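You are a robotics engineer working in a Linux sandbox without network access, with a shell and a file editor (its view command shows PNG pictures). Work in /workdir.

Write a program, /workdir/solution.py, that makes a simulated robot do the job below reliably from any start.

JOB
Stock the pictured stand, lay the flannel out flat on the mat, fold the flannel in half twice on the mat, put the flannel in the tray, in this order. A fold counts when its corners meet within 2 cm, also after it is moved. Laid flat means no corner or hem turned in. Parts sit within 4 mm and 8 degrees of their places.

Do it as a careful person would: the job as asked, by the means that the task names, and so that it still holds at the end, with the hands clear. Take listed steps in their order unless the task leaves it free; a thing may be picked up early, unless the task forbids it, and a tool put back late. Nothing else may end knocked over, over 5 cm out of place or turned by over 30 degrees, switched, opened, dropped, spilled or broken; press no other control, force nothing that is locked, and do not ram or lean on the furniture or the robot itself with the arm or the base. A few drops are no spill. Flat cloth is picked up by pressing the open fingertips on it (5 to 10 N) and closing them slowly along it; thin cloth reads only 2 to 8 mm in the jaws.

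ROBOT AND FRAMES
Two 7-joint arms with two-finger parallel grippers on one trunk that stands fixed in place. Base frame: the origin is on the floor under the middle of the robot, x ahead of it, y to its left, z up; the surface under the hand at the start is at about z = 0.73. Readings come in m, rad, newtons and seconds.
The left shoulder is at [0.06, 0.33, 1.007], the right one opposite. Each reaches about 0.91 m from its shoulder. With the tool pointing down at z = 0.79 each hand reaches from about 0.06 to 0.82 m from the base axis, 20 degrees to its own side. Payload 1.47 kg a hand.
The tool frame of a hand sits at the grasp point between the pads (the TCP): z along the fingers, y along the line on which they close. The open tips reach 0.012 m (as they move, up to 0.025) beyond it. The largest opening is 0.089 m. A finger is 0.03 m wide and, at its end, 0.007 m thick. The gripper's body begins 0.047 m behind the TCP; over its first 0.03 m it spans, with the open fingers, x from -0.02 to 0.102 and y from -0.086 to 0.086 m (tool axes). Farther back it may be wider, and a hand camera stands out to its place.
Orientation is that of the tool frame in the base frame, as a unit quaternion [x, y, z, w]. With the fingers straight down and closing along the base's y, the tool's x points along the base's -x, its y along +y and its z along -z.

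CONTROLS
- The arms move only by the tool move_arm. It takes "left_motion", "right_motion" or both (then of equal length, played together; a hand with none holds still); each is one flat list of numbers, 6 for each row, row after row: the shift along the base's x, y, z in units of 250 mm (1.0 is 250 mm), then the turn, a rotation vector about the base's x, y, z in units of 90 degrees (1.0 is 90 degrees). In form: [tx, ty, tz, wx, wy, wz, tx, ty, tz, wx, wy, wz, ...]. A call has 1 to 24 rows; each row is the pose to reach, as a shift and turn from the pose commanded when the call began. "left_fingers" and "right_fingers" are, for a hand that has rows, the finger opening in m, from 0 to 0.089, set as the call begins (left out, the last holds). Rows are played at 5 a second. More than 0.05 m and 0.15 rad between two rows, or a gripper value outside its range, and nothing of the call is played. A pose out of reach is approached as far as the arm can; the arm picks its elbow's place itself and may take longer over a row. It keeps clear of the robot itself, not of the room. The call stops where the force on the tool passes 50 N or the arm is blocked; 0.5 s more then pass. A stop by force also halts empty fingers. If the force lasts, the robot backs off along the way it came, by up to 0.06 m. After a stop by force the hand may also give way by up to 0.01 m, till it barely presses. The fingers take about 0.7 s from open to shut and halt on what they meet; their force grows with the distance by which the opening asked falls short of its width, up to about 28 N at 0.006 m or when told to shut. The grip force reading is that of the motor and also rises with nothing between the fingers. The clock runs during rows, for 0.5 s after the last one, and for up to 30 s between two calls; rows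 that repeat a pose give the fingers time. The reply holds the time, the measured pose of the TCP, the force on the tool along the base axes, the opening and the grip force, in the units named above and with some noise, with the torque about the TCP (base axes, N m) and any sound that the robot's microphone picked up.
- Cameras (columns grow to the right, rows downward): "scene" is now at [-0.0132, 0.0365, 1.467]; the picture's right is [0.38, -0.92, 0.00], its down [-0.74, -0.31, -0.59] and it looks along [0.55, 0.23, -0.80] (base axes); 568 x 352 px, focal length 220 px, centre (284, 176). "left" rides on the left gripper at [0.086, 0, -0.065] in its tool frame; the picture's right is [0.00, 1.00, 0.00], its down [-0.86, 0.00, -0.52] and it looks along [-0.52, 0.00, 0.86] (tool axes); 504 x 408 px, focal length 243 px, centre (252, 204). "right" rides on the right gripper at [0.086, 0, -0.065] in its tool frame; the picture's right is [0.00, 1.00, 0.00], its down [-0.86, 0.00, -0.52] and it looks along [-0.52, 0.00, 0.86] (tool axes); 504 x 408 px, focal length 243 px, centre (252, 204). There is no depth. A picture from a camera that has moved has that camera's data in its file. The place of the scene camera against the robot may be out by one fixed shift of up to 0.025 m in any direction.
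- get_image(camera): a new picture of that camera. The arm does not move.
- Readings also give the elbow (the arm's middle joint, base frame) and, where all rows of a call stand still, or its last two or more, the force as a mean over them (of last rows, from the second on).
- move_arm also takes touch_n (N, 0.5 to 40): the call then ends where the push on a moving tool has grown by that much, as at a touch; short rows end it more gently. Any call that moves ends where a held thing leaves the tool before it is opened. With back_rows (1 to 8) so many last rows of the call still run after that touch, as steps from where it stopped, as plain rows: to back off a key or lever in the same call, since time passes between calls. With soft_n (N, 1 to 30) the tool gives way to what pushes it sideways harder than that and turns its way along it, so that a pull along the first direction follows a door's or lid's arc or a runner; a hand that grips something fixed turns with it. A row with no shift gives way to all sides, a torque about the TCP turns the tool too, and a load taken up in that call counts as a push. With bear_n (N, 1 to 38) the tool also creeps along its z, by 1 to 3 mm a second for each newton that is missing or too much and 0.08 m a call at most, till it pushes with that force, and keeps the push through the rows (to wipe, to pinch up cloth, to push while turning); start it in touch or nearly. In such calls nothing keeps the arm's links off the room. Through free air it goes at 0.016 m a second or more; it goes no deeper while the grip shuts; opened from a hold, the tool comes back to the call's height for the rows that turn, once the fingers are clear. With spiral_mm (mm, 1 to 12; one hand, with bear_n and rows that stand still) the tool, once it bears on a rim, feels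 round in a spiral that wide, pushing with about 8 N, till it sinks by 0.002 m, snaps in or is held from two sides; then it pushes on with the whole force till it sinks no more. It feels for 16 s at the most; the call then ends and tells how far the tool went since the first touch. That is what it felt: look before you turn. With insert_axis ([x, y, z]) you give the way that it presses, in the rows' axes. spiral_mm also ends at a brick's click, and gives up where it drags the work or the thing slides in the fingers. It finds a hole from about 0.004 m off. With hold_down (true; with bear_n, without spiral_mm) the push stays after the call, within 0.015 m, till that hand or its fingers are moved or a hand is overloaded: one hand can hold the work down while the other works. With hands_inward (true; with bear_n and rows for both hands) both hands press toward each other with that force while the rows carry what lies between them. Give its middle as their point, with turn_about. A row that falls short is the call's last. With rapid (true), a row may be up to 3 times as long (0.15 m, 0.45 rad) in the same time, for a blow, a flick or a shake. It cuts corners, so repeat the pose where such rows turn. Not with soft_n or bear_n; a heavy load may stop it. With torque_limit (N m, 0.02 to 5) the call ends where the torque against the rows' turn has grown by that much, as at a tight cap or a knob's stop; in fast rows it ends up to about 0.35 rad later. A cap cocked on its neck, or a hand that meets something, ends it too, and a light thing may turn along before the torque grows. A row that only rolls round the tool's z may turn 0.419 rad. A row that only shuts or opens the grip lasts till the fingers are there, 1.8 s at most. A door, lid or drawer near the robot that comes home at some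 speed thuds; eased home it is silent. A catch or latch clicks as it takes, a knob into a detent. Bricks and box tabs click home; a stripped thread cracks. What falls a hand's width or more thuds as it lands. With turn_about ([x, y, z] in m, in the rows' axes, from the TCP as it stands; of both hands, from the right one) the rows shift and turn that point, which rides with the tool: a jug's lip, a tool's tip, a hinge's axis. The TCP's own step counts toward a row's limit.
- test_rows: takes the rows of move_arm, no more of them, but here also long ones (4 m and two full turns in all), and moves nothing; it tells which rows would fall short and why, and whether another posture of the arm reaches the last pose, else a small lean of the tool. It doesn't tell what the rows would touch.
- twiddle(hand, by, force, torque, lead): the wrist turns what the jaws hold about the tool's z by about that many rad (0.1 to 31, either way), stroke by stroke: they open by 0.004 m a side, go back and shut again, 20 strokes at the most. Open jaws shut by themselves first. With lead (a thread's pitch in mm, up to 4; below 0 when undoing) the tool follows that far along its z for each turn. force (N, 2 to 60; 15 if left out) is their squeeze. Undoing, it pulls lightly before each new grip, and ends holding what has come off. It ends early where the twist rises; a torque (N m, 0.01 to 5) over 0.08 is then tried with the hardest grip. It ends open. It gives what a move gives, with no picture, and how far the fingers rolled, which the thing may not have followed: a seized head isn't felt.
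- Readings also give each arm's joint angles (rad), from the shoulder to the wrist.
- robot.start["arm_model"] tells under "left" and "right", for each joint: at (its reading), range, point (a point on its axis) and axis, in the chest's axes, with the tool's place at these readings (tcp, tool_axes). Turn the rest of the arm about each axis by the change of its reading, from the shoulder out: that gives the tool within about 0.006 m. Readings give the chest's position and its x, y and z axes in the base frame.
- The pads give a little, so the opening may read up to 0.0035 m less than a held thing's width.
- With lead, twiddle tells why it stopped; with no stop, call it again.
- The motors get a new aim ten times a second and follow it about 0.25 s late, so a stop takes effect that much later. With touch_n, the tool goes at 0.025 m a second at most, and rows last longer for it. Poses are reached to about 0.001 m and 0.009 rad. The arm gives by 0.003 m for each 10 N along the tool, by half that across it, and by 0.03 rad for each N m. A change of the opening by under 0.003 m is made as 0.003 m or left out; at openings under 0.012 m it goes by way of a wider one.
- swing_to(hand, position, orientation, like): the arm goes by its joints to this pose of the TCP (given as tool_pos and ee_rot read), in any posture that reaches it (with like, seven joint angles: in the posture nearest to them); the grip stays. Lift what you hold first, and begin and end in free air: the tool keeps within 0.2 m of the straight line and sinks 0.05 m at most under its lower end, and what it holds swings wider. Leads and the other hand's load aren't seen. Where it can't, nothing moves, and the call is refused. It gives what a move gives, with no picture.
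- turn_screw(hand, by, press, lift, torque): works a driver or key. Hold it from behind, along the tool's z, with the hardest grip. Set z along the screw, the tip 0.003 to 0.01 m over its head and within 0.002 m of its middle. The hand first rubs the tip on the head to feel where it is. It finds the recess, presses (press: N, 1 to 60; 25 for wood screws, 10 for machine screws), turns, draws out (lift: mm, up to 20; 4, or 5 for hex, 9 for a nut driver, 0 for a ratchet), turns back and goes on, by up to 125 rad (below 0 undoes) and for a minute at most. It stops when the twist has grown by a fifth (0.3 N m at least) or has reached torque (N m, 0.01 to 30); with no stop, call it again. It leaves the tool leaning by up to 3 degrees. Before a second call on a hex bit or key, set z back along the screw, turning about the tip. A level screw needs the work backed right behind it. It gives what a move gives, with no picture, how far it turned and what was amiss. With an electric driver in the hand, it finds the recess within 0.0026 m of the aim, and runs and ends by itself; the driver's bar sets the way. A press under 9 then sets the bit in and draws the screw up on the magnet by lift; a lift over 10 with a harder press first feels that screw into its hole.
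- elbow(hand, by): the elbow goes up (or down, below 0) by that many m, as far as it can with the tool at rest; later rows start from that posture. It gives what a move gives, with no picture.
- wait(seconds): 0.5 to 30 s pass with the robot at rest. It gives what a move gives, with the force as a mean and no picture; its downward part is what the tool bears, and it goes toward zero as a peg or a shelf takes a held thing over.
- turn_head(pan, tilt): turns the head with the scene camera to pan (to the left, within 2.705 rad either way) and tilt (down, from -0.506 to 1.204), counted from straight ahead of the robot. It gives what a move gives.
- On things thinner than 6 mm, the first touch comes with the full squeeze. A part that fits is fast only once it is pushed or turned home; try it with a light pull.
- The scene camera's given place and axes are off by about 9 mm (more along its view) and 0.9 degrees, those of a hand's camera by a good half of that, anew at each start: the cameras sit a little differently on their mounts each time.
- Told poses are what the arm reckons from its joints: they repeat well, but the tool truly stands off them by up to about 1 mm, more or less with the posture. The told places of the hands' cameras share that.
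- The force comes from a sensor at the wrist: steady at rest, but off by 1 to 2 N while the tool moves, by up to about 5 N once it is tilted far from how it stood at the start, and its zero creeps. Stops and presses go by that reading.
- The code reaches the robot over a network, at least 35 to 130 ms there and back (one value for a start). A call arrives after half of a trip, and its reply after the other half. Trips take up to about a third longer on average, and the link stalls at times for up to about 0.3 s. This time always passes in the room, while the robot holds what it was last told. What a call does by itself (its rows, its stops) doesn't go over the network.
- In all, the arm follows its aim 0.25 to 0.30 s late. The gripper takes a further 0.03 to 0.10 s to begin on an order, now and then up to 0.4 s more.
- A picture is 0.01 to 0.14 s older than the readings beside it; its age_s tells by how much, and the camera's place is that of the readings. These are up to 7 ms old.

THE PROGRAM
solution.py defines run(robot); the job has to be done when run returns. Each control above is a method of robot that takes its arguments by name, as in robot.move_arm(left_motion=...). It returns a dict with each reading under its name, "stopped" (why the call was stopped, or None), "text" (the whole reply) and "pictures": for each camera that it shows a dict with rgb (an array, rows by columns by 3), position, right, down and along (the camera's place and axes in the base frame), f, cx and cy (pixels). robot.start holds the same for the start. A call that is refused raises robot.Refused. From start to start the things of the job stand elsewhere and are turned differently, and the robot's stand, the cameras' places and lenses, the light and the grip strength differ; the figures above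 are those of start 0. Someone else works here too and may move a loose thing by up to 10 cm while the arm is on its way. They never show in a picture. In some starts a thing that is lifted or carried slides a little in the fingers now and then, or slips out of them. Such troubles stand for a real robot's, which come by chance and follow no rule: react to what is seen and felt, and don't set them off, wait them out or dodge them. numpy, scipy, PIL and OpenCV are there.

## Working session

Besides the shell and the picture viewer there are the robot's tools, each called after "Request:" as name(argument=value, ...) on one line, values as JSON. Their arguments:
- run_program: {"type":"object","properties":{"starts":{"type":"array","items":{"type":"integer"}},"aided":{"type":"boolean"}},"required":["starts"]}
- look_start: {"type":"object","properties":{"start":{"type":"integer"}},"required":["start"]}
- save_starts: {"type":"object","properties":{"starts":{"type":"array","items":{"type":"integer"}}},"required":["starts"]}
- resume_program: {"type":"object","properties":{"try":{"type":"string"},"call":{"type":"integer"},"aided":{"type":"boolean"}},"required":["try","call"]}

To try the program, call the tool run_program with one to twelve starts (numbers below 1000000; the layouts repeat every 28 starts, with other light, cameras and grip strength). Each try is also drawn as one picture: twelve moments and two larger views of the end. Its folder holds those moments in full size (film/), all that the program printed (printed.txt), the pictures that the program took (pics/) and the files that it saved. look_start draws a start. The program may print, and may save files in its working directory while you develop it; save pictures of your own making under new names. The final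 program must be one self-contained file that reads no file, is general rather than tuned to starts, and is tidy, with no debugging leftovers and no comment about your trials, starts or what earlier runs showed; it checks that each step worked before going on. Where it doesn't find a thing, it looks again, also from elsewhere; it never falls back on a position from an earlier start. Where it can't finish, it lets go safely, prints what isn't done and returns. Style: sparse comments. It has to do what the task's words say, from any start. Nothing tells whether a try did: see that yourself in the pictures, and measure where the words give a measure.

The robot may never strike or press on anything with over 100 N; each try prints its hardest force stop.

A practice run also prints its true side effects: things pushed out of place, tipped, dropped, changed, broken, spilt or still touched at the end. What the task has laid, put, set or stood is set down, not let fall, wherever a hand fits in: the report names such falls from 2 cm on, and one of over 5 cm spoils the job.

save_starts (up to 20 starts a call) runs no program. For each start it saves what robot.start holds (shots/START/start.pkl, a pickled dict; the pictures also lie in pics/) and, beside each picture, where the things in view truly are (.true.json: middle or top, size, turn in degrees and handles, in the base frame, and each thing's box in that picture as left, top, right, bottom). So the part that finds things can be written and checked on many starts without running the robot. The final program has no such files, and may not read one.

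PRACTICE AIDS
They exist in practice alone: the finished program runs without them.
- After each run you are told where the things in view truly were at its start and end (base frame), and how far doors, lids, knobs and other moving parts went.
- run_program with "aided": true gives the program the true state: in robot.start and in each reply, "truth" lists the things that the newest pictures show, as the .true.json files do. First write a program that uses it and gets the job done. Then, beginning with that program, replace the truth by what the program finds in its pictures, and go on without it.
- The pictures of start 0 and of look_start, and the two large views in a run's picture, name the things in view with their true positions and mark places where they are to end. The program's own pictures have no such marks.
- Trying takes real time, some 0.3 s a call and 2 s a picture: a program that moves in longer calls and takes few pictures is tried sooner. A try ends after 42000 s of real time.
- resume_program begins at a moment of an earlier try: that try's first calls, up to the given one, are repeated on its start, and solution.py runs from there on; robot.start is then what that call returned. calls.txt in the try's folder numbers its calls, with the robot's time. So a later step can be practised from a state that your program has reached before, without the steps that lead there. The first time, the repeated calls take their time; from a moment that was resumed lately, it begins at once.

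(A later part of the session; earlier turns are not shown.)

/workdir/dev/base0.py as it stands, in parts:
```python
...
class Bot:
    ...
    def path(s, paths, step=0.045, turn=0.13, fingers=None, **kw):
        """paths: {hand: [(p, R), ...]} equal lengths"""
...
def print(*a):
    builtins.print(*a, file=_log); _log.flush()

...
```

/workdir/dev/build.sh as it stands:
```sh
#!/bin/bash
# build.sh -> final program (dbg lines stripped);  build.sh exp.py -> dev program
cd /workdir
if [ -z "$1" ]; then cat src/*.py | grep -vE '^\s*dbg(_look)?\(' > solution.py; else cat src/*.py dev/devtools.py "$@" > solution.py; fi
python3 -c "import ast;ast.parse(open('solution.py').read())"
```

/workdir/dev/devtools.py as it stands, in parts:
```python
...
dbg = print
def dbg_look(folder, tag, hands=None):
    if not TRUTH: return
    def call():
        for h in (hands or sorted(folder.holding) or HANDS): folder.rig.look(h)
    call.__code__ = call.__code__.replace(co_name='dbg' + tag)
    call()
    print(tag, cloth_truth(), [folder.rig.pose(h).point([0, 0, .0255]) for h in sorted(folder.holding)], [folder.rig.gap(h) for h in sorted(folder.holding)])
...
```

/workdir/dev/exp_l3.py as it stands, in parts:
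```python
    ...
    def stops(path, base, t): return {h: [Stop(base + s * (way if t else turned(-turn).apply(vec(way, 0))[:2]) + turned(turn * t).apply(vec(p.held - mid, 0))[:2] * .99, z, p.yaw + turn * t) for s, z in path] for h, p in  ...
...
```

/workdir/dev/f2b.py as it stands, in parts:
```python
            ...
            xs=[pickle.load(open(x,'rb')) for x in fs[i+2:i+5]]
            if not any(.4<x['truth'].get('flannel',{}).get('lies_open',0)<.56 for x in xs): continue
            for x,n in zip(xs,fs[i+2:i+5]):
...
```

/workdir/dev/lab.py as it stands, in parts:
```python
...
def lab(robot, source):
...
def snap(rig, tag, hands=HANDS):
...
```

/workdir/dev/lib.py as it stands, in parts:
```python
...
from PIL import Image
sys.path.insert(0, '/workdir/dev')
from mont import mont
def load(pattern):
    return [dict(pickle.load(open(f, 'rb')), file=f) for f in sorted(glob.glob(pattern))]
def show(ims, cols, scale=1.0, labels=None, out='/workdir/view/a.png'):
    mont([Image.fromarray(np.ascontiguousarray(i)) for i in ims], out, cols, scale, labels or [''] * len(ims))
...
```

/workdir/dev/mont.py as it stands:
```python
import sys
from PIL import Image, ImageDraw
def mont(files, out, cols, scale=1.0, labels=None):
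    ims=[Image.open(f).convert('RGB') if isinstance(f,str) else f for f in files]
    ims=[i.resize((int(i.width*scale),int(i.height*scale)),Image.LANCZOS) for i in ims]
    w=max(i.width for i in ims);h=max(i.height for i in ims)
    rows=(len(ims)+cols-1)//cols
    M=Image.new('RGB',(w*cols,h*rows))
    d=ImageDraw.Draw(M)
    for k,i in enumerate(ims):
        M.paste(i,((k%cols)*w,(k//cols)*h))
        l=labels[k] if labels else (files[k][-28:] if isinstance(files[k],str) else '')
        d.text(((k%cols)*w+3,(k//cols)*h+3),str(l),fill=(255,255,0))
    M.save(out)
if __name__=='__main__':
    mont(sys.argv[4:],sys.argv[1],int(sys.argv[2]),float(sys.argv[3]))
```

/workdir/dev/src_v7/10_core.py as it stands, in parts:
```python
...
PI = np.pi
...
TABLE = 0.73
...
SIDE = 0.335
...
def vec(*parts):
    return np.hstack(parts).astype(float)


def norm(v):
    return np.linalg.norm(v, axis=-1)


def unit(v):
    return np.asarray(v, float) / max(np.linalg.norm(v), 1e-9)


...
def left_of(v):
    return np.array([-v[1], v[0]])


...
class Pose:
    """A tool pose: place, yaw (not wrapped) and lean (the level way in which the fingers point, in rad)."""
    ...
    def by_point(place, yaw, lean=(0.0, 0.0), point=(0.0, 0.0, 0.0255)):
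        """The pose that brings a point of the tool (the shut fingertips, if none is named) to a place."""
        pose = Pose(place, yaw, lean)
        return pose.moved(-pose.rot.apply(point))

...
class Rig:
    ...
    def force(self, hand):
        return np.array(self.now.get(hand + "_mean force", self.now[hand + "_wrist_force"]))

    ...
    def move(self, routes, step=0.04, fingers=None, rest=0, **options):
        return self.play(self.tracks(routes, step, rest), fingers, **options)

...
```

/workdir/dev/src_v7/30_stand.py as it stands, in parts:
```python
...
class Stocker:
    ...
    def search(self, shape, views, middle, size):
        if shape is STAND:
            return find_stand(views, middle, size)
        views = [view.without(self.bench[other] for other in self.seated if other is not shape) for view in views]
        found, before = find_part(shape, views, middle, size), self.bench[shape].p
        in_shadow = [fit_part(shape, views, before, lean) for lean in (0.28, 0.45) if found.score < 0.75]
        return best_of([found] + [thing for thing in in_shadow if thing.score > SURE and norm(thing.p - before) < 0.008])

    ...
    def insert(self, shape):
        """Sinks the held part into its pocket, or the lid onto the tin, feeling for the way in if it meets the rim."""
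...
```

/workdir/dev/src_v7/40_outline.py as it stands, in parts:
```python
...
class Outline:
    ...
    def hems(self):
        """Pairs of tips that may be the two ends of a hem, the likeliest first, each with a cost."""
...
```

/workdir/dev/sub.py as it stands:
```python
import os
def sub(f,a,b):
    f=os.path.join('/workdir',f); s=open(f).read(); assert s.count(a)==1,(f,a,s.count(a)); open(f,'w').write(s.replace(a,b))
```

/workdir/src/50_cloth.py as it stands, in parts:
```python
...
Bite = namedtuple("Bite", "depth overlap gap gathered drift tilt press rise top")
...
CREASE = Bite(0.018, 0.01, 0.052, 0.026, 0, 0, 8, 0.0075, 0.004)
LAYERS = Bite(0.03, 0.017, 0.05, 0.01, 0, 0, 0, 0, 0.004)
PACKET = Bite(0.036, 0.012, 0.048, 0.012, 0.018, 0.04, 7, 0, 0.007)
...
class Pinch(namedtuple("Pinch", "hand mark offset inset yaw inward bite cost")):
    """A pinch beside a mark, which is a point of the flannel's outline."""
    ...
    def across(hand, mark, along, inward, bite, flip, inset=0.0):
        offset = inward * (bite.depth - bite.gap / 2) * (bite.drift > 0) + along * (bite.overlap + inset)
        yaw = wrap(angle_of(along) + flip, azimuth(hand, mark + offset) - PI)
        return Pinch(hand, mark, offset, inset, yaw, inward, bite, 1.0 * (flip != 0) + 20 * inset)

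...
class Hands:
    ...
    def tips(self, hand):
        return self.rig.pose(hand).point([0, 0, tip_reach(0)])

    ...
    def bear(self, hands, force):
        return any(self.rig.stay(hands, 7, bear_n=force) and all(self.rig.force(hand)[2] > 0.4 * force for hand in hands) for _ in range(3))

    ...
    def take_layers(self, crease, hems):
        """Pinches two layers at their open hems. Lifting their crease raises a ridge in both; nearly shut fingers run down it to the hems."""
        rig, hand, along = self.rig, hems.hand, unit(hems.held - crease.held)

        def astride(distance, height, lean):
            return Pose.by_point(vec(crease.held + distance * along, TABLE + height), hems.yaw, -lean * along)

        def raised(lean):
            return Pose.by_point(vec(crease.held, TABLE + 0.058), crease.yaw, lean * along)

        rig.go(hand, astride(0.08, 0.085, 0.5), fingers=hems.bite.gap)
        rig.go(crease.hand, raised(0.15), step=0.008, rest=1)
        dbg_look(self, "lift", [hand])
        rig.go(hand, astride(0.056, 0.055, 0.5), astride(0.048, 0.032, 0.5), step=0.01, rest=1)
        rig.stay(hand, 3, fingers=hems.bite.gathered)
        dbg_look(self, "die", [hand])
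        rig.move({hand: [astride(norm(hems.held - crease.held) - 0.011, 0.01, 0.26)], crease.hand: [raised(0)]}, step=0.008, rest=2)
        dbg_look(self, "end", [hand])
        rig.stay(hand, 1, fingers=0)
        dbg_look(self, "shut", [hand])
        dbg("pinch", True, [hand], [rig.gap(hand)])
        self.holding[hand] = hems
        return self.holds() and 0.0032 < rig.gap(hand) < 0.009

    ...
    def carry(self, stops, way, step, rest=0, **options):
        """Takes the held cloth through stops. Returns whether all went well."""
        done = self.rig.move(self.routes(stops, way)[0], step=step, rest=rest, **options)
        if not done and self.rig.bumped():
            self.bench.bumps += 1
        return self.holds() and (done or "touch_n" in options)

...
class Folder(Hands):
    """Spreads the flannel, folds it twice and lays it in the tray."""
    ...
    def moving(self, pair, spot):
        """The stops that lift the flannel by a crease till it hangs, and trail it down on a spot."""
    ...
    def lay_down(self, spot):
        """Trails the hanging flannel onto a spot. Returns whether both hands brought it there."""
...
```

View /workdir/view/a.png

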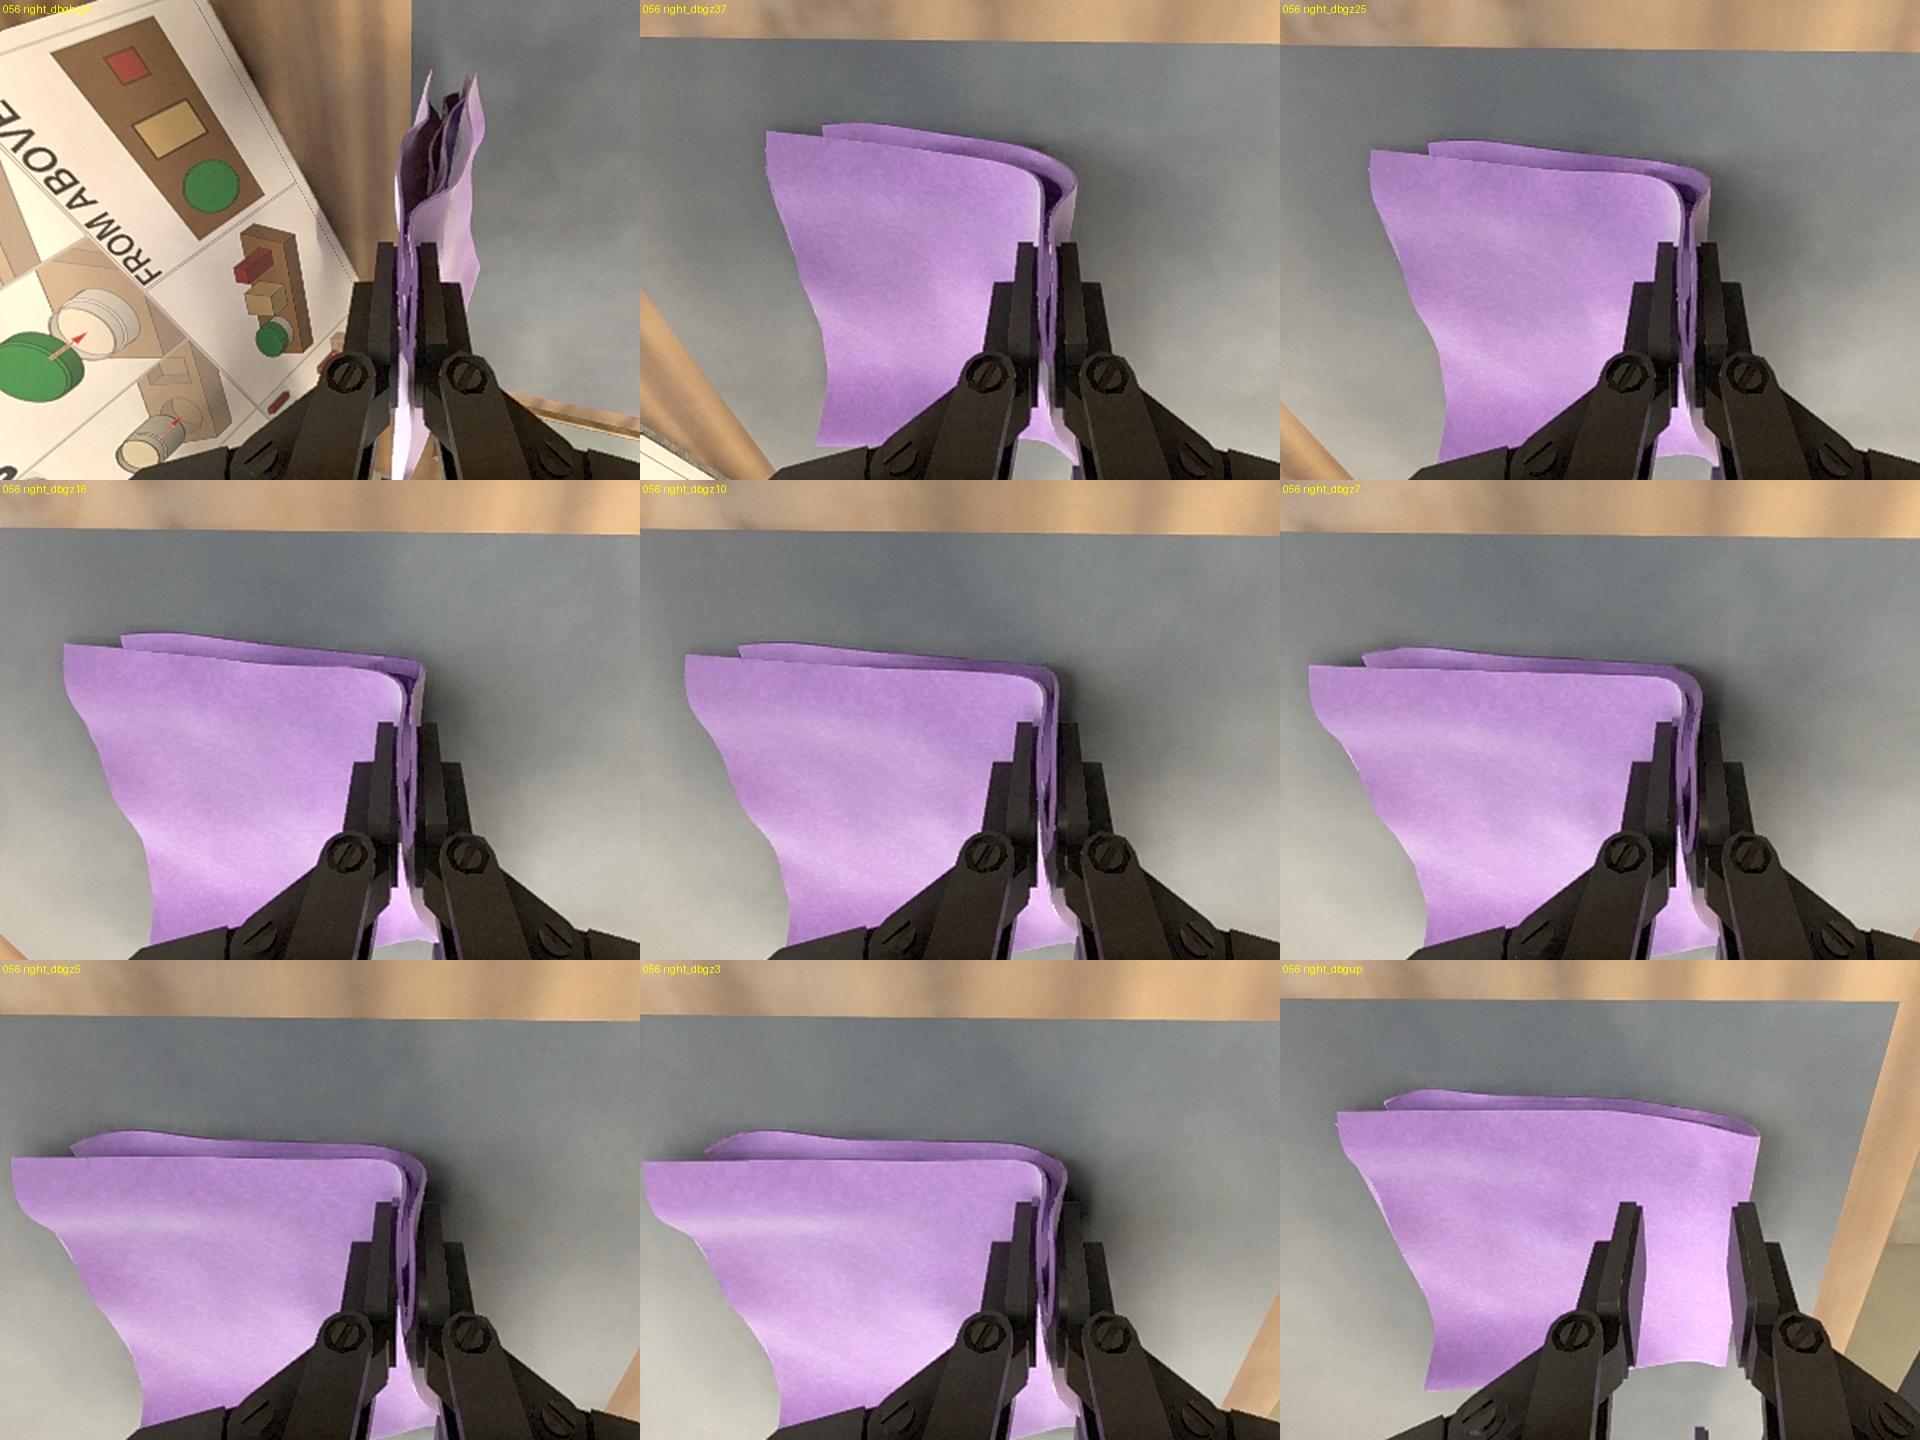

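```bash
cd /workdir; for s in 369 384 364 365 367 368 370 371 372 374 383 391; do grep -n -E "pinch (True|False) \['left', 'right'\]|STEP|^high|^down|  shut" runs/050_start$s/log.txt | awk -v s=$s '{print s": "$0}' | grep -E -A9 "fold the flannel again -> 3" | cut -c1-210 ; done | head -90; ls runs/050_start369 | tail -60 | tr '\n' ' '
```

```text
369: 139:STEP fold the flannel again -> 3 t=592
369: 145:  shut [0.0036, 0.0099]
369: 147:pinch True ['left', 'right'] [0.0036, 0.0083]
369: 148:high open 0.07 top 0.944 ALL 29 own 606,80,58 579,86,49 595,76,45 596,85,49 [array([0.5825, 0.229 , 0.9164]), array([0.5828, 0.0859, 0.9189])] [0.0036, 0.0083]
369: 149:down open 0.23 top 0.767 ALL 14 own 454,76,6 452,85,1 462,76,3 461,82,4 [array([0.3234, 0.2299, 0.7394]), array([0.3235, 0.0863, 0.7418])] [0.0036, 0.0083]
369: 153:STEP bring the flannel's corners together -> 4 t=664
369: 158:  shut [0.0039, 0.0133]
369: 160:pinch True ['left', 'right'] [0.0036, 0.0127]
369: 162:high open 0.11 top 0.941 PAIRS 54 58 own 568,-313,53 523,-282,35 596,-208,7 599,-258,26 [array([ 0.5835, -0.172 ,  0.9199]), array([ 0.535 , -0.3065,  0.9137])] [0.0036, 0.0127]
369: 163:down open 0.24 top 0.769 ALL 66 own 452,-264,6 462,-256,5 500,-218,5 482,-225,6 [array([ 0.37  , -0.0882,  0.743 ]), array([ 0.321 , -0.2234,  0.7397])] [0.0036, 0.0127]
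384: 127:STEP fold the flannel again -> 3 t=529
384: 133:  shut [0.0044, 0.0076]
384: 135:pinch True ['left', 'right'] [0.004, 0.0061]
384: 136:high open 0.07 top 0.939 ALL 26 own 576,89,38 589,87,37 593,86,37 593,80,56 [array([0.582 , 0.2256, 0.9165]), array([0.5824, 0.0873, 0.915 ])] [0.004, 0.0061]
384: 137:down open 0.22 top 0.763 ALL 16 own 462,88,1 467,86,2 467,84,4 452,80,5 [array([0.324 , 0.2282, 0.7398]), array([0.326 , 0.0892, 0.7411])] [0.004, 0.0065]
384: 141:STEP bring the flannel's corners together -> 4 t=604
384: 146:  shut [0.0044, 0.012]
384: 148:pinch True ['left', 'right'] [0.0044, 0.012]
384: 150:high open 0.1 top 0.947 PAIRS 27 44 own 571,-190,40 579,-116,12 605,-122,9 608,-197,62 [array([ 0.5961, -0.0602,  0.9187]), array([ 0.6003, -0.2002,  0.9197])] [0.0044, 0.012]
384: 151:down open 0.24 top 0.774 PAIRS 14 22 own 509,-207,5 540,-115,6 540,-134,18 499,-198,8 [array([ 0.3664, -0.0666,  0.7457]), array([ 0.3703, -0.2063,  0.7454])] [0.0044, 0.012]
364: 149:STEP fold the flannel again -> 3 t=566
364: 153:  shut [0.0072, 0.0079]
364: 155:pinch True ['left', 'right'] [0.0036, 0.004]
364: 156:high open 0.07 top 0.95 ALL 34 own 625,73,58 601,77,70 611,74,42 613,89,40 [array([0.6175, 0.2307, 0.9187]), array([0.618 , 0.0873, 0.9208])] [0.0036, 0.004]
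364: 157:down open 0.22 top 0.772 ALL 60 own 486,76,3 440,94,1 494,75,1 500,90,1 [array([0.3583, 0.2301, 0.7427]), array([0.3591, 0.0886, 0.7441])] [0.0036, 0.004]
364: 160:STEP bring the flannel's corners together -> 3 t=616
364: 164:  shut [0.0065, 0.0061]
364: 166:pinch True ['left', 'right'] [0.0032, 0.0032]
364: 167:high open 0.07 top 0.939 ALL 29 own 619,89,50 607,92,56 612,85,30 613,107,32 [array([0.6176, 0.23  , 0.9196]), array([0.6175, 0.0882, 0.9212])] [0.0032, 0.0032]
364: 168:down open 0.24 top 0.761 ALL 37 own 496,85,12 475,98,11 506,79,2 509,99,11 [array([0.3582, 0.2299, 0.7415]), array([0.3587, 0.0887, 0.743 ])] [0.0032, 0.0032]
368: 213:STEP fold the flannel again -> 3 t=822
368: 217:  shut [0.0041, 0.0065]
368: 219:pinch True ['left', 'right'] [0.0036, 0.0048]
368: 220:high open 0.07 top 0.943 ALL 38 own 634,127,47 634,131,42 638,114,42 621,103,65 [array([0.6182, 0.2655, 0.9187]), array([0.6179, 0.1248, 0.9221])] [0.0036, 0.0048]
368: 221:down open 0.24 top 0.765 ALL 58 own 504,128,3 507,130,2 502,113,1 452,113,1 [array([0.3587, 0.2655, 0.7416]), array([0.3585, 0.125 , 0.7414])] [0.0036, 0.0048]
368: 224:STEP bring the flannel's corners together -> 3 t=877
368: 228:  shut [0.0044, 0.0071]
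368: 230:pinch True ['left', 'right'] [0.0036, 0.0041]
368: 231:high open 0.08 top 0.944 ALL 41 own 642,124,53 642,123,46 645,107,47 626,95,71 [array([0.6171, 0.2682, 0.9152]), array([0.6175, 0.1226, 0.9222])] [0.0036, 0.0041]
368: 232:down open 0.24 top 0.765 ALL 51 own 495,128,5 498,126,1 494,107,1 449,111,1 [array([0.3574, 0.2686, 0.7383]), array([0.359 , 0.1229, 0.7423])] [0.0041, 0.0041]
370: 240:STEP fold the flannel again -> 3 t=1034
370: 246:  shut [0.0095, 0.0044]
370: 248:pinch True ['left', 'right'] [0.0048, 0.0044]
370: 249:high open 0.07 top 0.943 ALL 33 own 576,64,61 590,82,39 596,79,39 603,81,69 [array([0.5835, 0.2287, 0.9181]), array([0.5825, 0.0853, 0.9192])] [0.0048, 0.0044]
370: 250:down open 0.24 top 0.765 ALL 48 own 437,61,1 473,92,3 473,88,6 445,90,17 [array([0.3245, 0.228 , 0.7429]), array([0.3235, 0.0852, 0.7417])] [0.0048, 0.0044]
370: 254:STEP bring the flannel's corners together -> 3 t=1106
370: 260:  shut [0.0109, 0.0044]
370: 262:pinch True ['left', 'right'] [0.0044, 0.0041]
370: 263:high open 0.06 top 0.941 ALL 37 own 575,68,55 594,85,34 598,83,36 604,89,65 [array([0.5811, 0.2292, 0.9166]), array([0.5813, 0.0821, 0.9153])] [0.0044, 0.0041]
370: 264:down open 0.24 top 0.765 ALL 44 own 439,66,1 474,93,3 475,91,6 445,95,18 [array([0.3241, 0.2296, 0.7413]), array([0.3234, 0.0825, 0.7381])] [0.0048, 0.0041]
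371: 145:STEP fold the flannel again -> 3 t=582
371: 151:  shut [0.0077, 0.0027]
371: 153:pinch True ['left', 'right'] [0.0041, 0.0027]
371: 154:high open 0.11 top 0.94 PAIRS 18 32 own 591,152,44 560,156,49 539,221,1 556,227,4 [array([0.5692, 0.2923, 0.9194]), array([0.569 , 0.1493, 0.9226])] [0.0041, 0.0027]
371: 155:down open 0.26 top 0.772 PAIRS 6 24 own 460,157,1 438,164,6 495,246,1 491,241,2 [array([0.3086, 0.2919, 0.7422]), array([0.3089, 0.1499, 0.7414])] [0.0041, 0.0027]
371: 158:STEP bring the flannel's corners together -> 0 t=640
371: 165:  shut [0.0116]
371: 170:STEP lay the flannel out flat -> 0 t=675
371: 176:  shut [0.0027]
371: 182:  shut [0.0027]
374: 148:STEP fold the flannel again -> 3 t=587
374: 154:  shut [0.0092, 0.0044]
374: 156:pinch True ['left', 'right'] [0.0051, 0.0041]
374: 157:high open 0.07 top 0.948 ALL 66 own 630,130,47 641,132,84 587,135,47 625,137,50 [array([0.6185, 0.2922, 0.919 ]), array([0.6174, 0.1495, 0.9233])] [0.0051, 0.0041]
374: 158:down open 0.23 top 0.764 ALL 31 own 509,150,6 478,145,4 506,149,1 505,156,4 [array([0.3578, 0.2929, 0.7424]), array([0.3578, 0.1496, 0.7412])] [0.0051, 0.0041]
374: 162:STEP bring the flannel's corners together -> 3 t=653
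374: 168:  shut [0.0068, 0.0122]
374: 170:pinch True ['left', 'right'] [0.0037, 0.0122]
374: 171:high open 0.09 top 0.936 ALL 79 own 606,127,55 628,133,85 597,170,22 604,132,57 [array([0.6142, 0.2883, 0.9168]), array([0.6166, 0.1501, 0.917 ])] [0.0037, 0.0122]
374: 172:down open 0.24 top 0.761 ALL 57 own 499,139,4 472,141,4 517,176,5 496,145,2 [array([0.3563, 0.2909, 0.7414]), array([0.359 , 0.1503, 0.7368])] [0.0041, 0.0122]
383: 183:STEP fold the flannel again -> 3 t=694
383: 187:  shut [0.0, 0.0036]
383: 189:pinch True ['left', 'right'] [0.0, 0.0036]
383: 191:STEP bring the flannel's corners together -> 3 t=740
383: 195:  shut [0.0079, 0.0024]
383: 197:pinch True ['left', 'right'] [0.0048, 0.0024]
383: 198:high open 0.1 top 0.943 PAIRS 19 44 own 573,273,1 552,231,82 582,219,52 580,291,1 [array([0.582 , 0.3665, 0.919 ]), array([0.5832, 0.2265, 0.9278])] [0.0048, 0.0024]
383: 199:down open 0.28 top 0.762 PAIRS 20 56 own 511,287,7 424,252,1 474,226,1 510,306,1 [array([0.3232, 0.3666, 0.7429]), array([0.3223, 0.2266, 0.7412])] [0.0048, 0.0024]
383: 202:STEP bring the flannel's corners together -> 0 t=793
383: 209:  shut [0.0072]
391: 174:STEP fold the flannel again -> 3 t=710
391: 180:  shut [0.0024, 0.0044]
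391: 182:pinch True ['left', 'right'] [0.0024, 0.0036]
391: 183:high open 0.07 top 0.931 ALL 35 own 582,98,53 596,99,49 590,112,27 577,118,26 [array([0.5847, 0.265 , 0.9209]), array([0.5846, 0.1145, 0.91  ])] [0.0024, 0.0036]
391: 184:down open 0.25 top 0.762 ALL 55 own 429,84,2 453,97,5 476,107,3 475,115,1 [array([0.3284, 0.2673, 0.7449]), array([0.3254, 0.1179, 0.7347])] [0.0024, 0.0036]
391: 187:STEP bring the flannel's corners together -> 3 t=753
391: 191:  shut [0.0088, 0.0044]
391: 193:pinch True ['left', 'right'] [0.0048, 0.0044]
391: 194:high open 0.06 top 0.953 ALL 48 own 594,94,78 600,104,64 599,116,41 586,121,39 [array([0.5837, 0.2678, 0.9189]), array([0.584 , 0.1229, 0.9203])] [0.0048, 0.0044]
391: 195:down open 0.24 top 0.775 ALL 58 own 431,94,2 456,116,5 476,129,4 474,133,1 [array([0.3247, 0.2683, 0.7427]), array([0.3248, 0.1233, 0.7415])] [0.0048, 0.0044]
p389_left_view_of.pkl p399_left_take_both.pkl p400_right_take_both.pkl p408_left_dbgshut.pkl p409_right_dbgshut.pkl p412_left_dbghigh.pkl p413_right_dbghigh.pkl p416_left_dbgdown.pkl p417_right_dbgdown.pkl p425_left_view_of.pkl p428_left_view_of.pkl p431_left_view_of.pkl p434_left_view_of.pkl p437_left_view_of.pkl p443_right_view_of.pkl p449_left_take_both.pkl p450_right_take_both.pkl p458_left_dbgshut.pkl p459_right_dbgshut.pkl p463_left_stow.pkl p464_right_stow.pkl p465_left_dbghigh.pkl p466_right_dbghigh.pkl p469_left_dbgdown.pkl p470_right_dbgdown.pkl p481_right_view_of.pkl p488_right_take_tip.pkl p496_right_dbgshut.pkl p502_left_take_tip.pkl p512_left_dbgshut.pkl p517_left_dbghang.pkl p518_right_dbghang.pkl p532_left_view_of.pkl p535_left_view_of.pkl p538_left_take_tip.pkl p546_left_dbgshut.pkl p560_left_view_of.pkl p563_left_take_tip.pkl p571_left_dbgshut.pkl p585_left_view_of.pkl p591_right_take_tip.pkl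 p599_right_dbgshut.pkl p603_left_take_tip.pkl p613_left_dbgshut.pkl p618_left_dbghang.pkl p619_right_dbghang.pkl p629_left_view_of.pkl p634_right_take_tip.pkl p642_right_dbgshut.pkl p646_left_take_tip.pkl p654_left_dbgshut.pkl p659_left_dbghang.pkl p660_right_dbghang.pkl p669_left_view_of.pkl p672_left_view_of.pkl p678_right_take_tip.pkl pics printed.txt solution.py trace.txt 
```

```bash
cd /workdir; cat > /tmp/a.py <<'EOF'
import sys; sys.path.insert(0,'/workdir/dev')
from lib import *
ims=[];lab=[]
for s,after in ((369,389),(384,None),(374,None),(370,None)):
    fs=sorted(glob.glob('runs/050_start%d/p*_right_*.pkl'%s))
    # packet pinches: take_both pictures where cloth is a packet
    for f in fs:
        p=load(f)[0]; t=p['truth'].get('flannel')
        tag=f.split('_right_')[1][:-4]
        if tag in('take_both',) and t and t['lies_open']<.35:
            k=fs.index(f)
            for g in fs[k:k+2]:
                q=load(g)[0]; im=q['rgb'][90:380,110:394].astype(np.float32)/255
                ims.append((np.clip(im*1.2,0,1)**0.7*255).astype(np.uint8)); lab.append('%d %s'%(s,g.split('/')[-1][:-4]))
show(ims[:16],4,1.7,lab[:16])
EOF
python3 /tmp/a.py
```

```text
(no output)
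```

View /workdir/view/a.png

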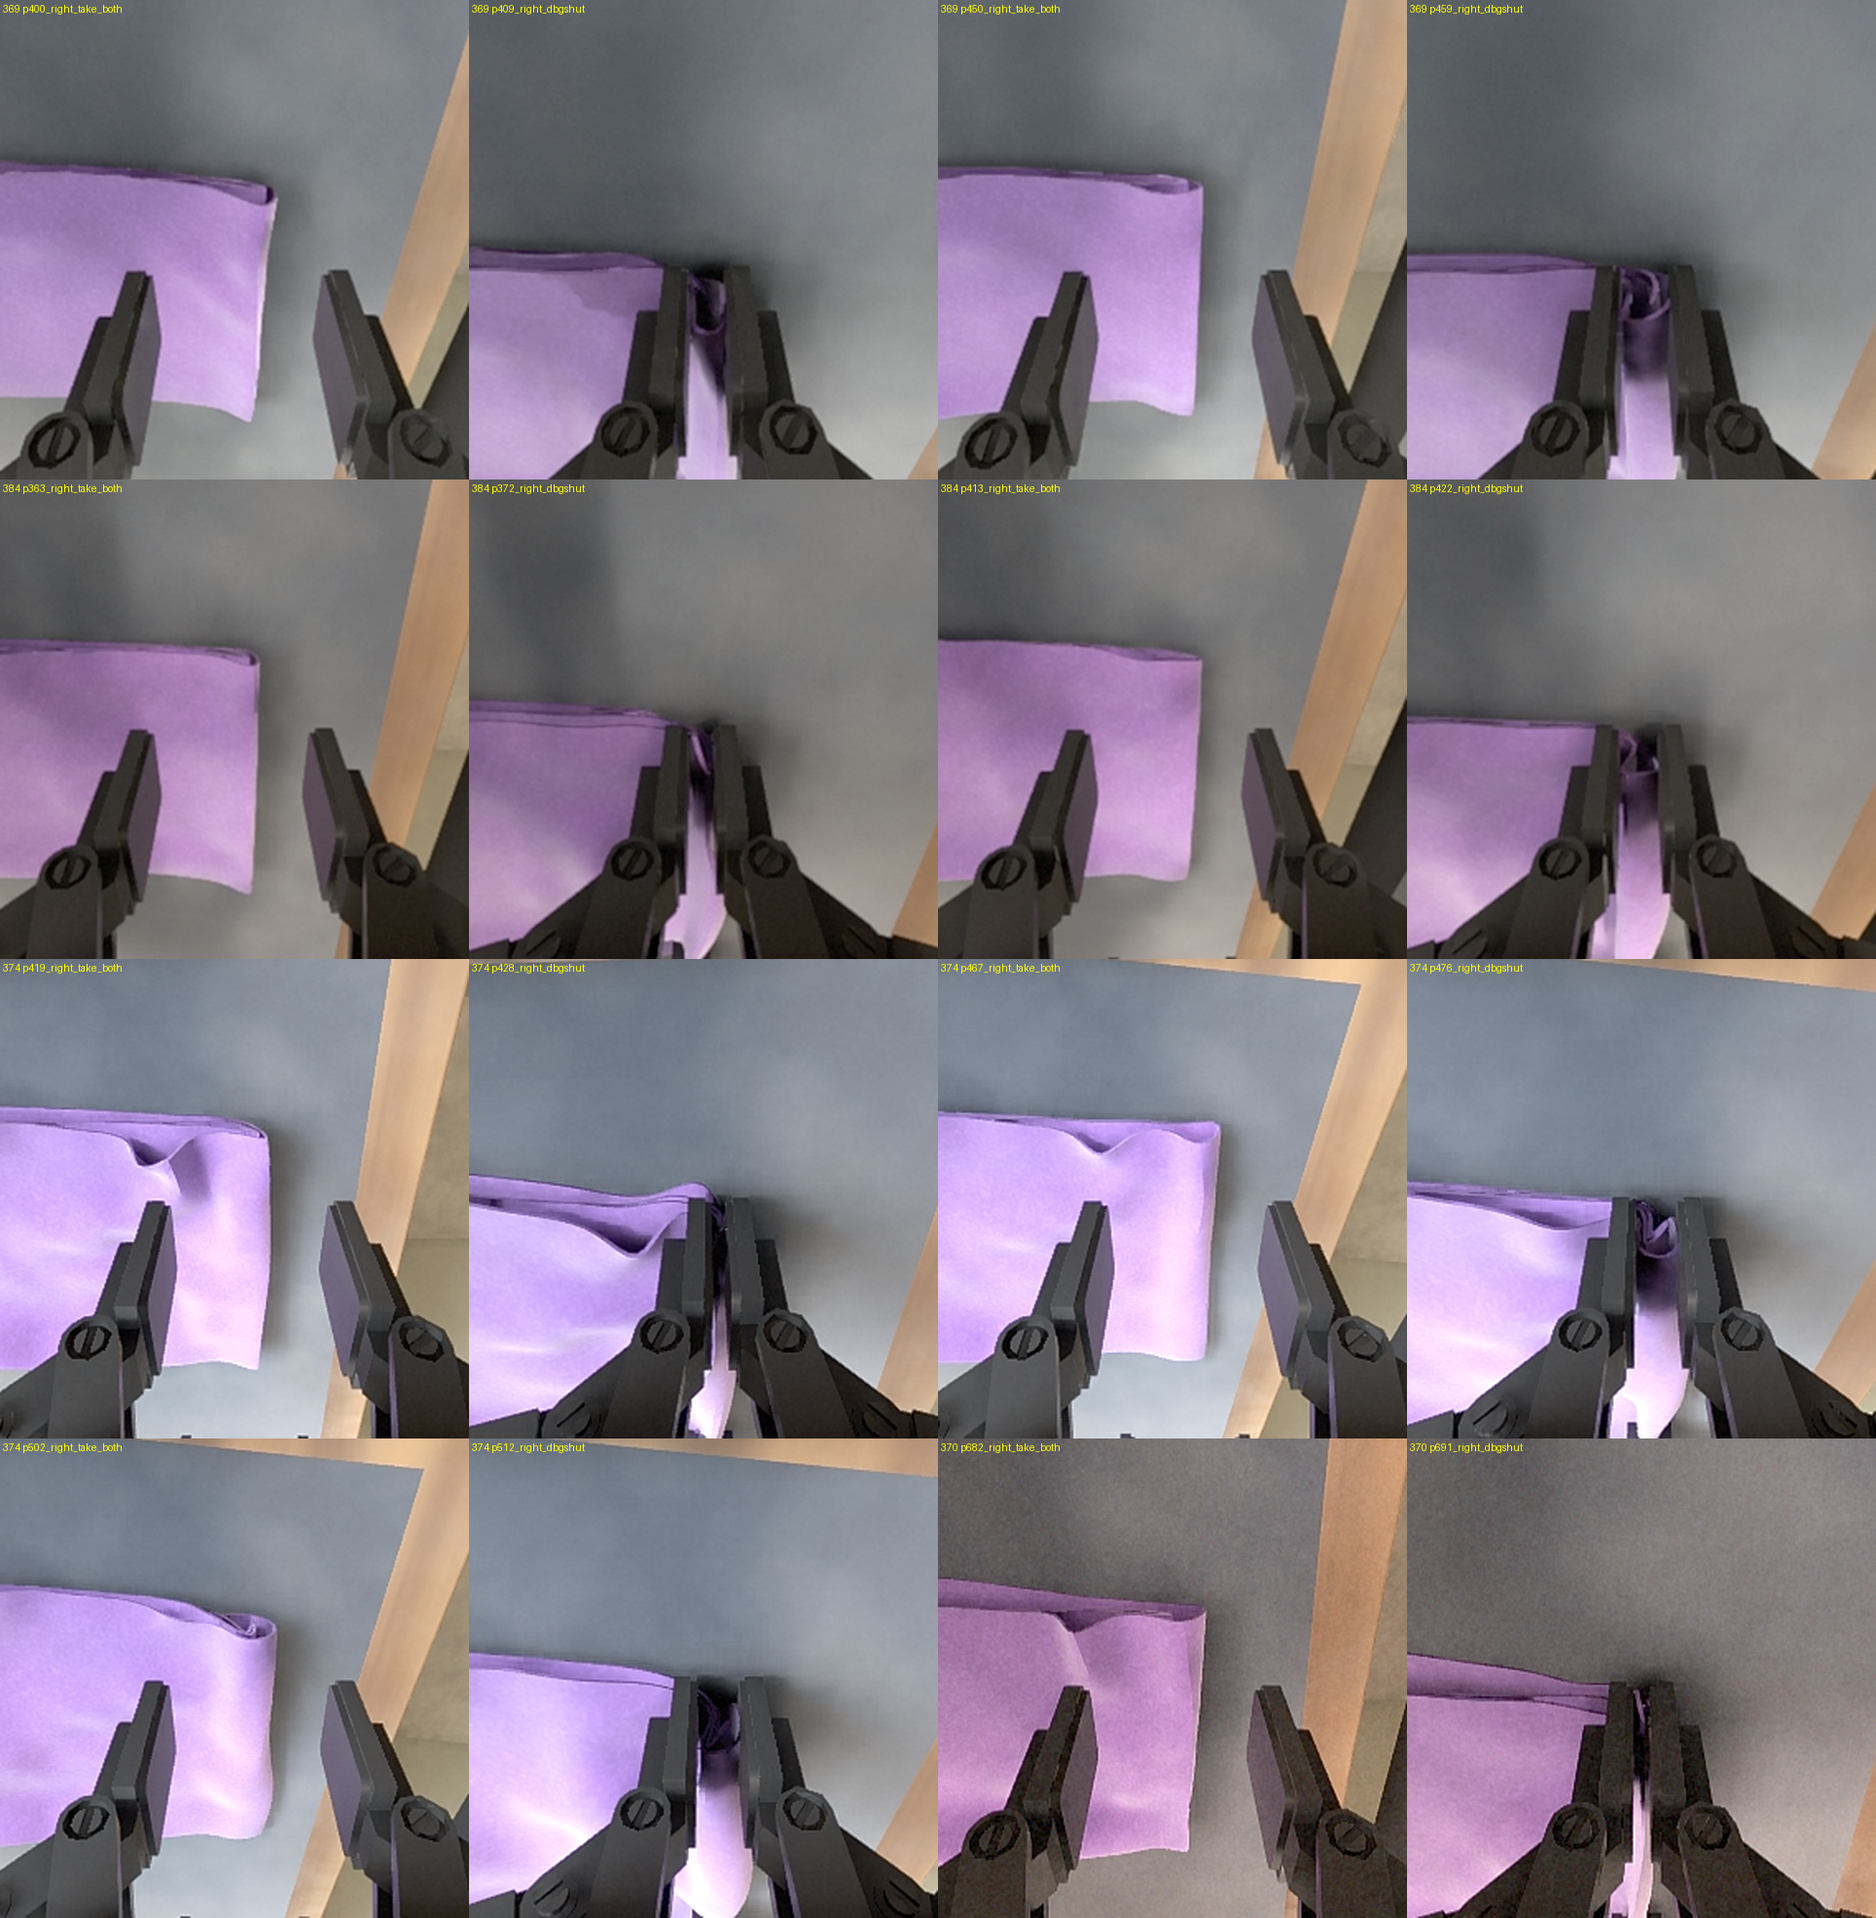

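```bash
cd /workdir; cat > dev/repinch.py <<'EOF'
"""per packet re-pinch: layer lengths from the right mark before, gaps, hang, after"""
import sys,re,glob,numpy as np
def own(l): return np.array([[int(x) for x in c.split(',')] for c in re.search(r'own ((-?\d+,-?\d+,-?\d+ ?){4})',l).group(1).split()])
for run in sys.argv[1:]:
  for d in sorted(glob.glob('/workdir/runs/%s_*'%run)):
    try: L=open(d+'/log.txt').read().split('\n')
    except: continue
    last=None;n=0;order=None
    for i,l in enumerate(L):
        if l.startswith('outline'): last=l
        if l.startswith('STEP fold the flannel once'): n=0
        if l.startswith('high') and 'ALL' in l and n==0: order=np.argsort(-own(l)[:,0])
        if l.startswith('plan') and last and 'ALL' in last and 'array' in l[l.index('run_up'):]:
            m=[np.array(eval(x))*1000 for x in re.findall(r'\(array\((\[[^]]*\])\), np',l)]
            if len(m)<2 or np.linalg.norm(m[0]-m[1])>230: continue
            n+=1
            along=(m[0]-m[1])/np.linalg.norm(m[0]-m[1]); inw=np.array([along[1],-along[0]])
            c=own(last); o=order if order is not None else range(4)
            out='%s #%d A%s len %s y %s z %s'%(d[-12:],n,re.search(r'ALL (\d+)',last).group(1),np.round((c[o,:2]-m[1])@inw).astype(int),np.round((c[o,:2]-m[1])@along).astype(int),c[o,2])
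            for k in L[i+1:i+12]:
                if k.startswith('  shut'): out+=' shut'+k[6:].replace('0.00','').replace('0.0','')
                if k.startswith('pinch'): out+=k[k.rindex('['):].replace('0.00','').replace('0.0','')
                if k.startswith('high'): h=own(k)[o,2]; out+=' hang %s'%(h.min()-h)
                if k.startswith('down'):
                    e=own(k)[o]; out+=' -> %s dx %s dy %s z %s'%(re.search(r'(ALL \d+|PAIRS \d+ \d+)?  ?own',k).group(1),e[:,0]-e[:,0].max(),e[:,1]-e[:,1].min(),e[:,2]); break
                if k.startswith('STEP'): break
            print(out)
EOF
python3 dev/repinch.py 045 048 050 053
```

```text
045_start287 #1 A18 len [170 173 169 159] y [ 7  5 11  3] z [15 11  1  1] shut [84, 96][4, 64] hang [-8 -2  0 -2] -> ALL 12 dx [-3  0 -3 -5] dy [1 0 4 2] z [17 14  6  5]
045_start294 #1 A21 len [166 174 169 154] y [5 5 8 0] z [10  3  1  1] shut [109, 83][47, 57] hang [-18   0  -1  -2] -> ALL 13 dx [-11   0  -2 -11] dy [1 2 2 0] z [14  8  6  5]
045_start298 #1 A20 len [165 173 168 155] y [10  7 12  2] z [17  3  2  1] shut [96, 76][48, 6] hang [-15  -5   0   0] -> ALL 17 dx [-10  -2   0  -2] dy [4 0 5 6] z [20  8  7  5]
045_start301 #1 A18 len [168 170 169 153] y [7 8 7 3] z [6 4 3 1] shut [43, 6][43, 6] hang [-4 -2  0 -4] -> ALL 10 dx [-2  0 -1 -4] dy [4 5 0 9] z [10  8  7  5]
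048_start318 #1 A29 len [154 175 171 155] y [19  9 19  5] z [19  2  1  1] shut [44, 48][4, 44] hang [-30   0  -2  -2] -> ALL 33 dx [-28   0  -2  -6] dy [5 0 4 1] z [24  8  6  5]
048_start320 #1 A19 len [168 170 167 160] y [13 13 24  6] z [15 11  1  1] shut [65, 87][43, 59] hang [-11   0  -1   0] -> ALL 17 dx [-8  0 -2 -2] dy [ 2  9 14  0] z [18 17  7  5]
048_start324 #1 A22 len [159 169 167 158] y [16  4  6  2] z [18  2  1  1] shut [101, 84][48, 63] hang [-23  -1   0  -3] -> ALL 24 dx [-18   0   0  -6] dy [6 0 0 0] z [22  8  7  5]
048_start325 #1 A31 len [175 173 167 145] y [13 27  7 12] z [ 4  3 10  1] shut [81, 36][69, 36] hang [  0  -1 -18 -15] -> ALL 27 dx [  0  -1 -16 -21] dy [ 8 22  0 10] z [ 9  8 13  5]
048_start330 #1 A82 len [169 168 167  90] y [ 9 13  8 31] z [3 2 1 1] shut [45, 55][45, 53] hang [-6  0  0 -7] -> ALL 14 dx [-2  0 -2 -9] dy [ 8 10  2  0] z [8 7 7 5]
048_start331 #1 A12 len [169 168 167 159] y [ 7 12  8  6] z [8 4 4 1] shut [89, 67][4, 67] hang [-13  -2   0  -4] -> ALL 8 dx [-3 -2  0 -5] dy [1 6 0 2] z [13  9  7  5]
050_start364 #1 A74 len [167 179 174 106] y [ 3 20 11 32] z [1 1 1 1] shut [72, 79][36, 4] hang [-18   0  -2 -30] -> ALL 60 dx [-14   0  -6 -60] dy [ 1 15  0 19] z [3 1 1 1]
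050_start364 #2 A62 len [169 183 178 121] y [10 24  9 25] z [3 1 1 1] shut [65, 61][32, 32] hang [-20  -2   0 -26] -> ALL 37 dx [-13   0  -3 -34] dy [ 6 20  0 19] z [12 11  2 11]
050_start364 #3 A37 len [168 180 178 147] y [16 31 10 27] z [11  9  1 11] shut [43, 122][43, 36] hang [-24  -1   0 -14] -> ALL 31 dx [-18   0  -2 -30] dy [ 0 18  4  9] z [ 8  7 10  4]
050_start368 #1 A66 len [161 173 169 107] y [ 0  8 10 14] z [1 1 1 1] shut [41, 65][36, 48] hang [  0  -5   0 -23] -> ALL 58 dx [ -5  -3   0 -55] dy [ 0 15 17  0] z [1 3 2 1]
050_start368 #2 A59 len [163 167 169 112] y [-3 12 15  1] z [1 3 2 1] shut [44, 71][36, 41] hang [ -1  -7   0 -25] -> ALL 51 dx [ -4  -3   0 -49] dy [ 0 21 19  4] z [1 5 1 1]
050_start368 #3 A52 len [166 166 169 119] y [ 2 22 20  4] z [1 5 1 1] shut [32, 65][27, 41] hang [  0  -6   0 -30] -> ALL 62 dx [ -1  -5   0 -32] dy [19 55 38  0] z [2 8 3 1]
050_start369 #1 A18 len [165 162 164 147] y [-3 -4  2 -1] z [4 1 2 1] shut [36, 99][36, 83] hang [-13   0  -4  -4] -> ALL 14 dx [ -8   0  -1 -10] dy [0 0 6 9] z [6 3 4 1]
050_start369 #2 A14 len [167 174 174 164] y [ 1  1  7 10] z [6 3 4 1] shut [39, 133][36, 127] hang [-46   0 -19 -28] -> ALL 66 dx [-48   0 -18 -38] dy [ 0 46 39  8] z [6 5 6 5]
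050_start370 #1 A39 len [148 177 175 146] y [14  9 18 -8] z [18  5  1  1] shut [95, 44][48, 44] hang [-30   0   0 -22] -> ALL 48 dx [-28   0   0 -36] dy [29 27 31  0] z [17  6  3  1]
050_start370 #2 A48 len [153 181 180 143] y [ 18  15  20 -11] z [17  6  3  1] shut [109, 44][44, 41] hang [-31  -2   0 -21] -> ALL 44 dx [-30   0  -1 -36] dy [29 25 27  0] z [18  6  3  1]
050_start370 #3 A45 len [156 186 185 150] y [24 20 22 -6] z [18  6  3  1] shut [105, 44][41, 48]
050_start371 #1 A85 len [169 184 181 103] y [ 3 22 16 50] z [1 2 1 1] shut [77, 27][41, 27] hang [-43  -3   0 -48] -> PAIRS 6 24 dx [-35  -4   0 -57] dy [ 0 84 89  7] z [1 2 1 6]
050_start374 #1 A36 len [141 176 170 162] y [ 1  3 13 -3] z [4 4 2 1] shut [92, 44][51, 41] hang [-37   0  -3   0] -> ALL 31 dx [-31   0  -4  -3] dy [ 0  5 11  4] z [4 6 4 1]
050_start374 #2 A31 len [138 170 166 166] y [-4 -2  5 -2] z [4 6 4 1] shut [68, 122][37, 122] hang [-63 -33 -35   0] -> ALL 57 dx [-45 -18 -21   0] dy [ 2  0  6 37] z [4 4 2 5]
050_start374 #3 A56 len [133 159 157 180] y [-3 -6 -1 28] z [4 3 2 5] shut [41, 129][37, 119] hang [-62 -31 -32   0] -> ALL 51 dx [-48 -23 -25   0] dy [ 5  0  3 23] z [5 3 2 5]
050_start383 #1 A69 len [187 181 170 118] y [29 20  4 32] z [3 6 1 1] shut [, 36][, 36]
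050_start383 #2 A68 len [184 179 168 117] y [25 16  0 30] z [3 5 1 1] shut [79, 24][48, 24] hang [  0   0 -51 -81] -> PAIRS 20 56 dx [ -1   0 -37 -87] dy [80 61  0 26] z [1 7 1 1]
050_start384 #1 A18 len [161 171 166 153] y [4 2 7 2] z [5 2 1 1] shut [44, 76][4, 61] hang [-19   0   0  -1] -> ALL 16 dx [-15   0   0  -5] dy [0 4 6 8] z [5 4 2 1]
050_start384 #2 A15 len [153 168 167 164] y [-3 -1  1  3] z [6 4 2 1] shut [44, 12][44, 12] hang [-53   0  -3 -31] -> PAIRS 14 22 dx [-41   0   0 -31] dy [ 9 73 92  0] z [ 8 18  6  5]
050_start391 #1 A54 len [170 190 147 185] y [12 28 -4 35] z [5 2 3 1] shut [24, 44][24, 36] hang [-23  -1 -27   0] -> ALL 55 dx [-23   0 -47  -1] dy [13 23  0 31] z [5 3 2 1]
050_start391 #2 A55 len [162 183 140 181] y [  5  18 -11  25] z [5 3 3 1] shut [88, 44][48, 44] hang [-25  -2 -39   0] -> ALL 58 dx [-20   0 -45  -2] dy [22 35  0 39] z [5 4 2 1]
050_start391 #3 A57 len [169 187 144 185] y [ 10  24 -13  27] z [6 4 3 1] shut [76, 48][36, 44] hang [-19   0 -39   0] -> ALL 62 dx [-17   0 -48  -3] dy [29 39  0 41] z [6 3 3 1]
053_start364 #1 A30 len [172 170 172 146] y [ 6  9  3 -8] z [3 3 1 3] shut [36, 65][36, 47] hang [-14 -12  -9   0] -> ALL 13 dx [ 0 -5 -6 -1] dy [10  9  0 12] z [10  9  7  5]
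```

```bash
cd /workdir
python3 - <<'EOF'
import sys; sys.path.insert(0,'/workdir/dev')
from sub import sub
f='src/50_cloth.py'
sub(f,'''        def raised(lean):
            return Pose.by_point(vec(crease.held, TABLE + 0.058), crease.yaw, lean * along)
''','''        def raised(height, lean):
            return Pose.by_point(vec(crease.held, TABLE + height), crease.yaw, lean * along)
''')
sub(f,'raised(0.15), step','raised(0.058, 0.15), step')
sub(f,'''        rig.move({hand: [astride(norm(hems.held - crease.held) - 0.011, 0.01, 0.26)], crease.hand: [raised(0)]}, step=0.008, rest=2)
        dbg_look(self, "end", [hand])
''','''        span = norm(hems.held - crease.held)
        rig.move({hand: [astride(span - 0.02, 0.014, 0.2), astride(span - 0.002, 0.009, 0)], crease.hand: [raised(0.054, 0), raised(0.036, 0)]}, step=0.008, rest=1)
        dbg_look(self, "end", [hand])
        self.bear([hand], 5)
        dbg_look(self, "pressed", [hand])
        dbg(self.tips(hand), rig.force(hand))
''')
sub(f,'LAYERS = Bite(0.03,','LAYERS = Bite(0.048,')
EOF
cat > dev/lab_m7.py <<'EOF'

def run(robot):
    rig, bench = lab(robot, '050_start364'); f = Folder(bench)
    bench.lowest = TABLE + 0.13
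    C = f.tips('left')[:2]; D = vec(.4953, .1093); yaw = rig.aim['left'].yaw
    a = unit(D - C)
    pair = {'left': Pinch.across('left', C - a * .01, a, left_of(a), CREASE, 0)._replace(yaw=yaw), 'right': Pinch.across('right', D, -a, left_of(a), LAYERS, 0)._replace(yaw=-4.71)}
    f.holding = {'left': pair['left']}
    print(f.take_layers(pair['left'], pair['right']))
    spot = f.spot(PI, SIDE / 2, SIDE / 2, 0.11); print(spot)
    f.carry({hand: stops[:2] for hand, stops in f.moving(pair, spot).items()}, spot.way, 0.022, rest=1)
    f.lay_down(spot); snap(rig, 'laid', ['right'])
EOF
dev/build.sh dev/lab.py dev/lab_m7.py
```

```text
(no output)
```

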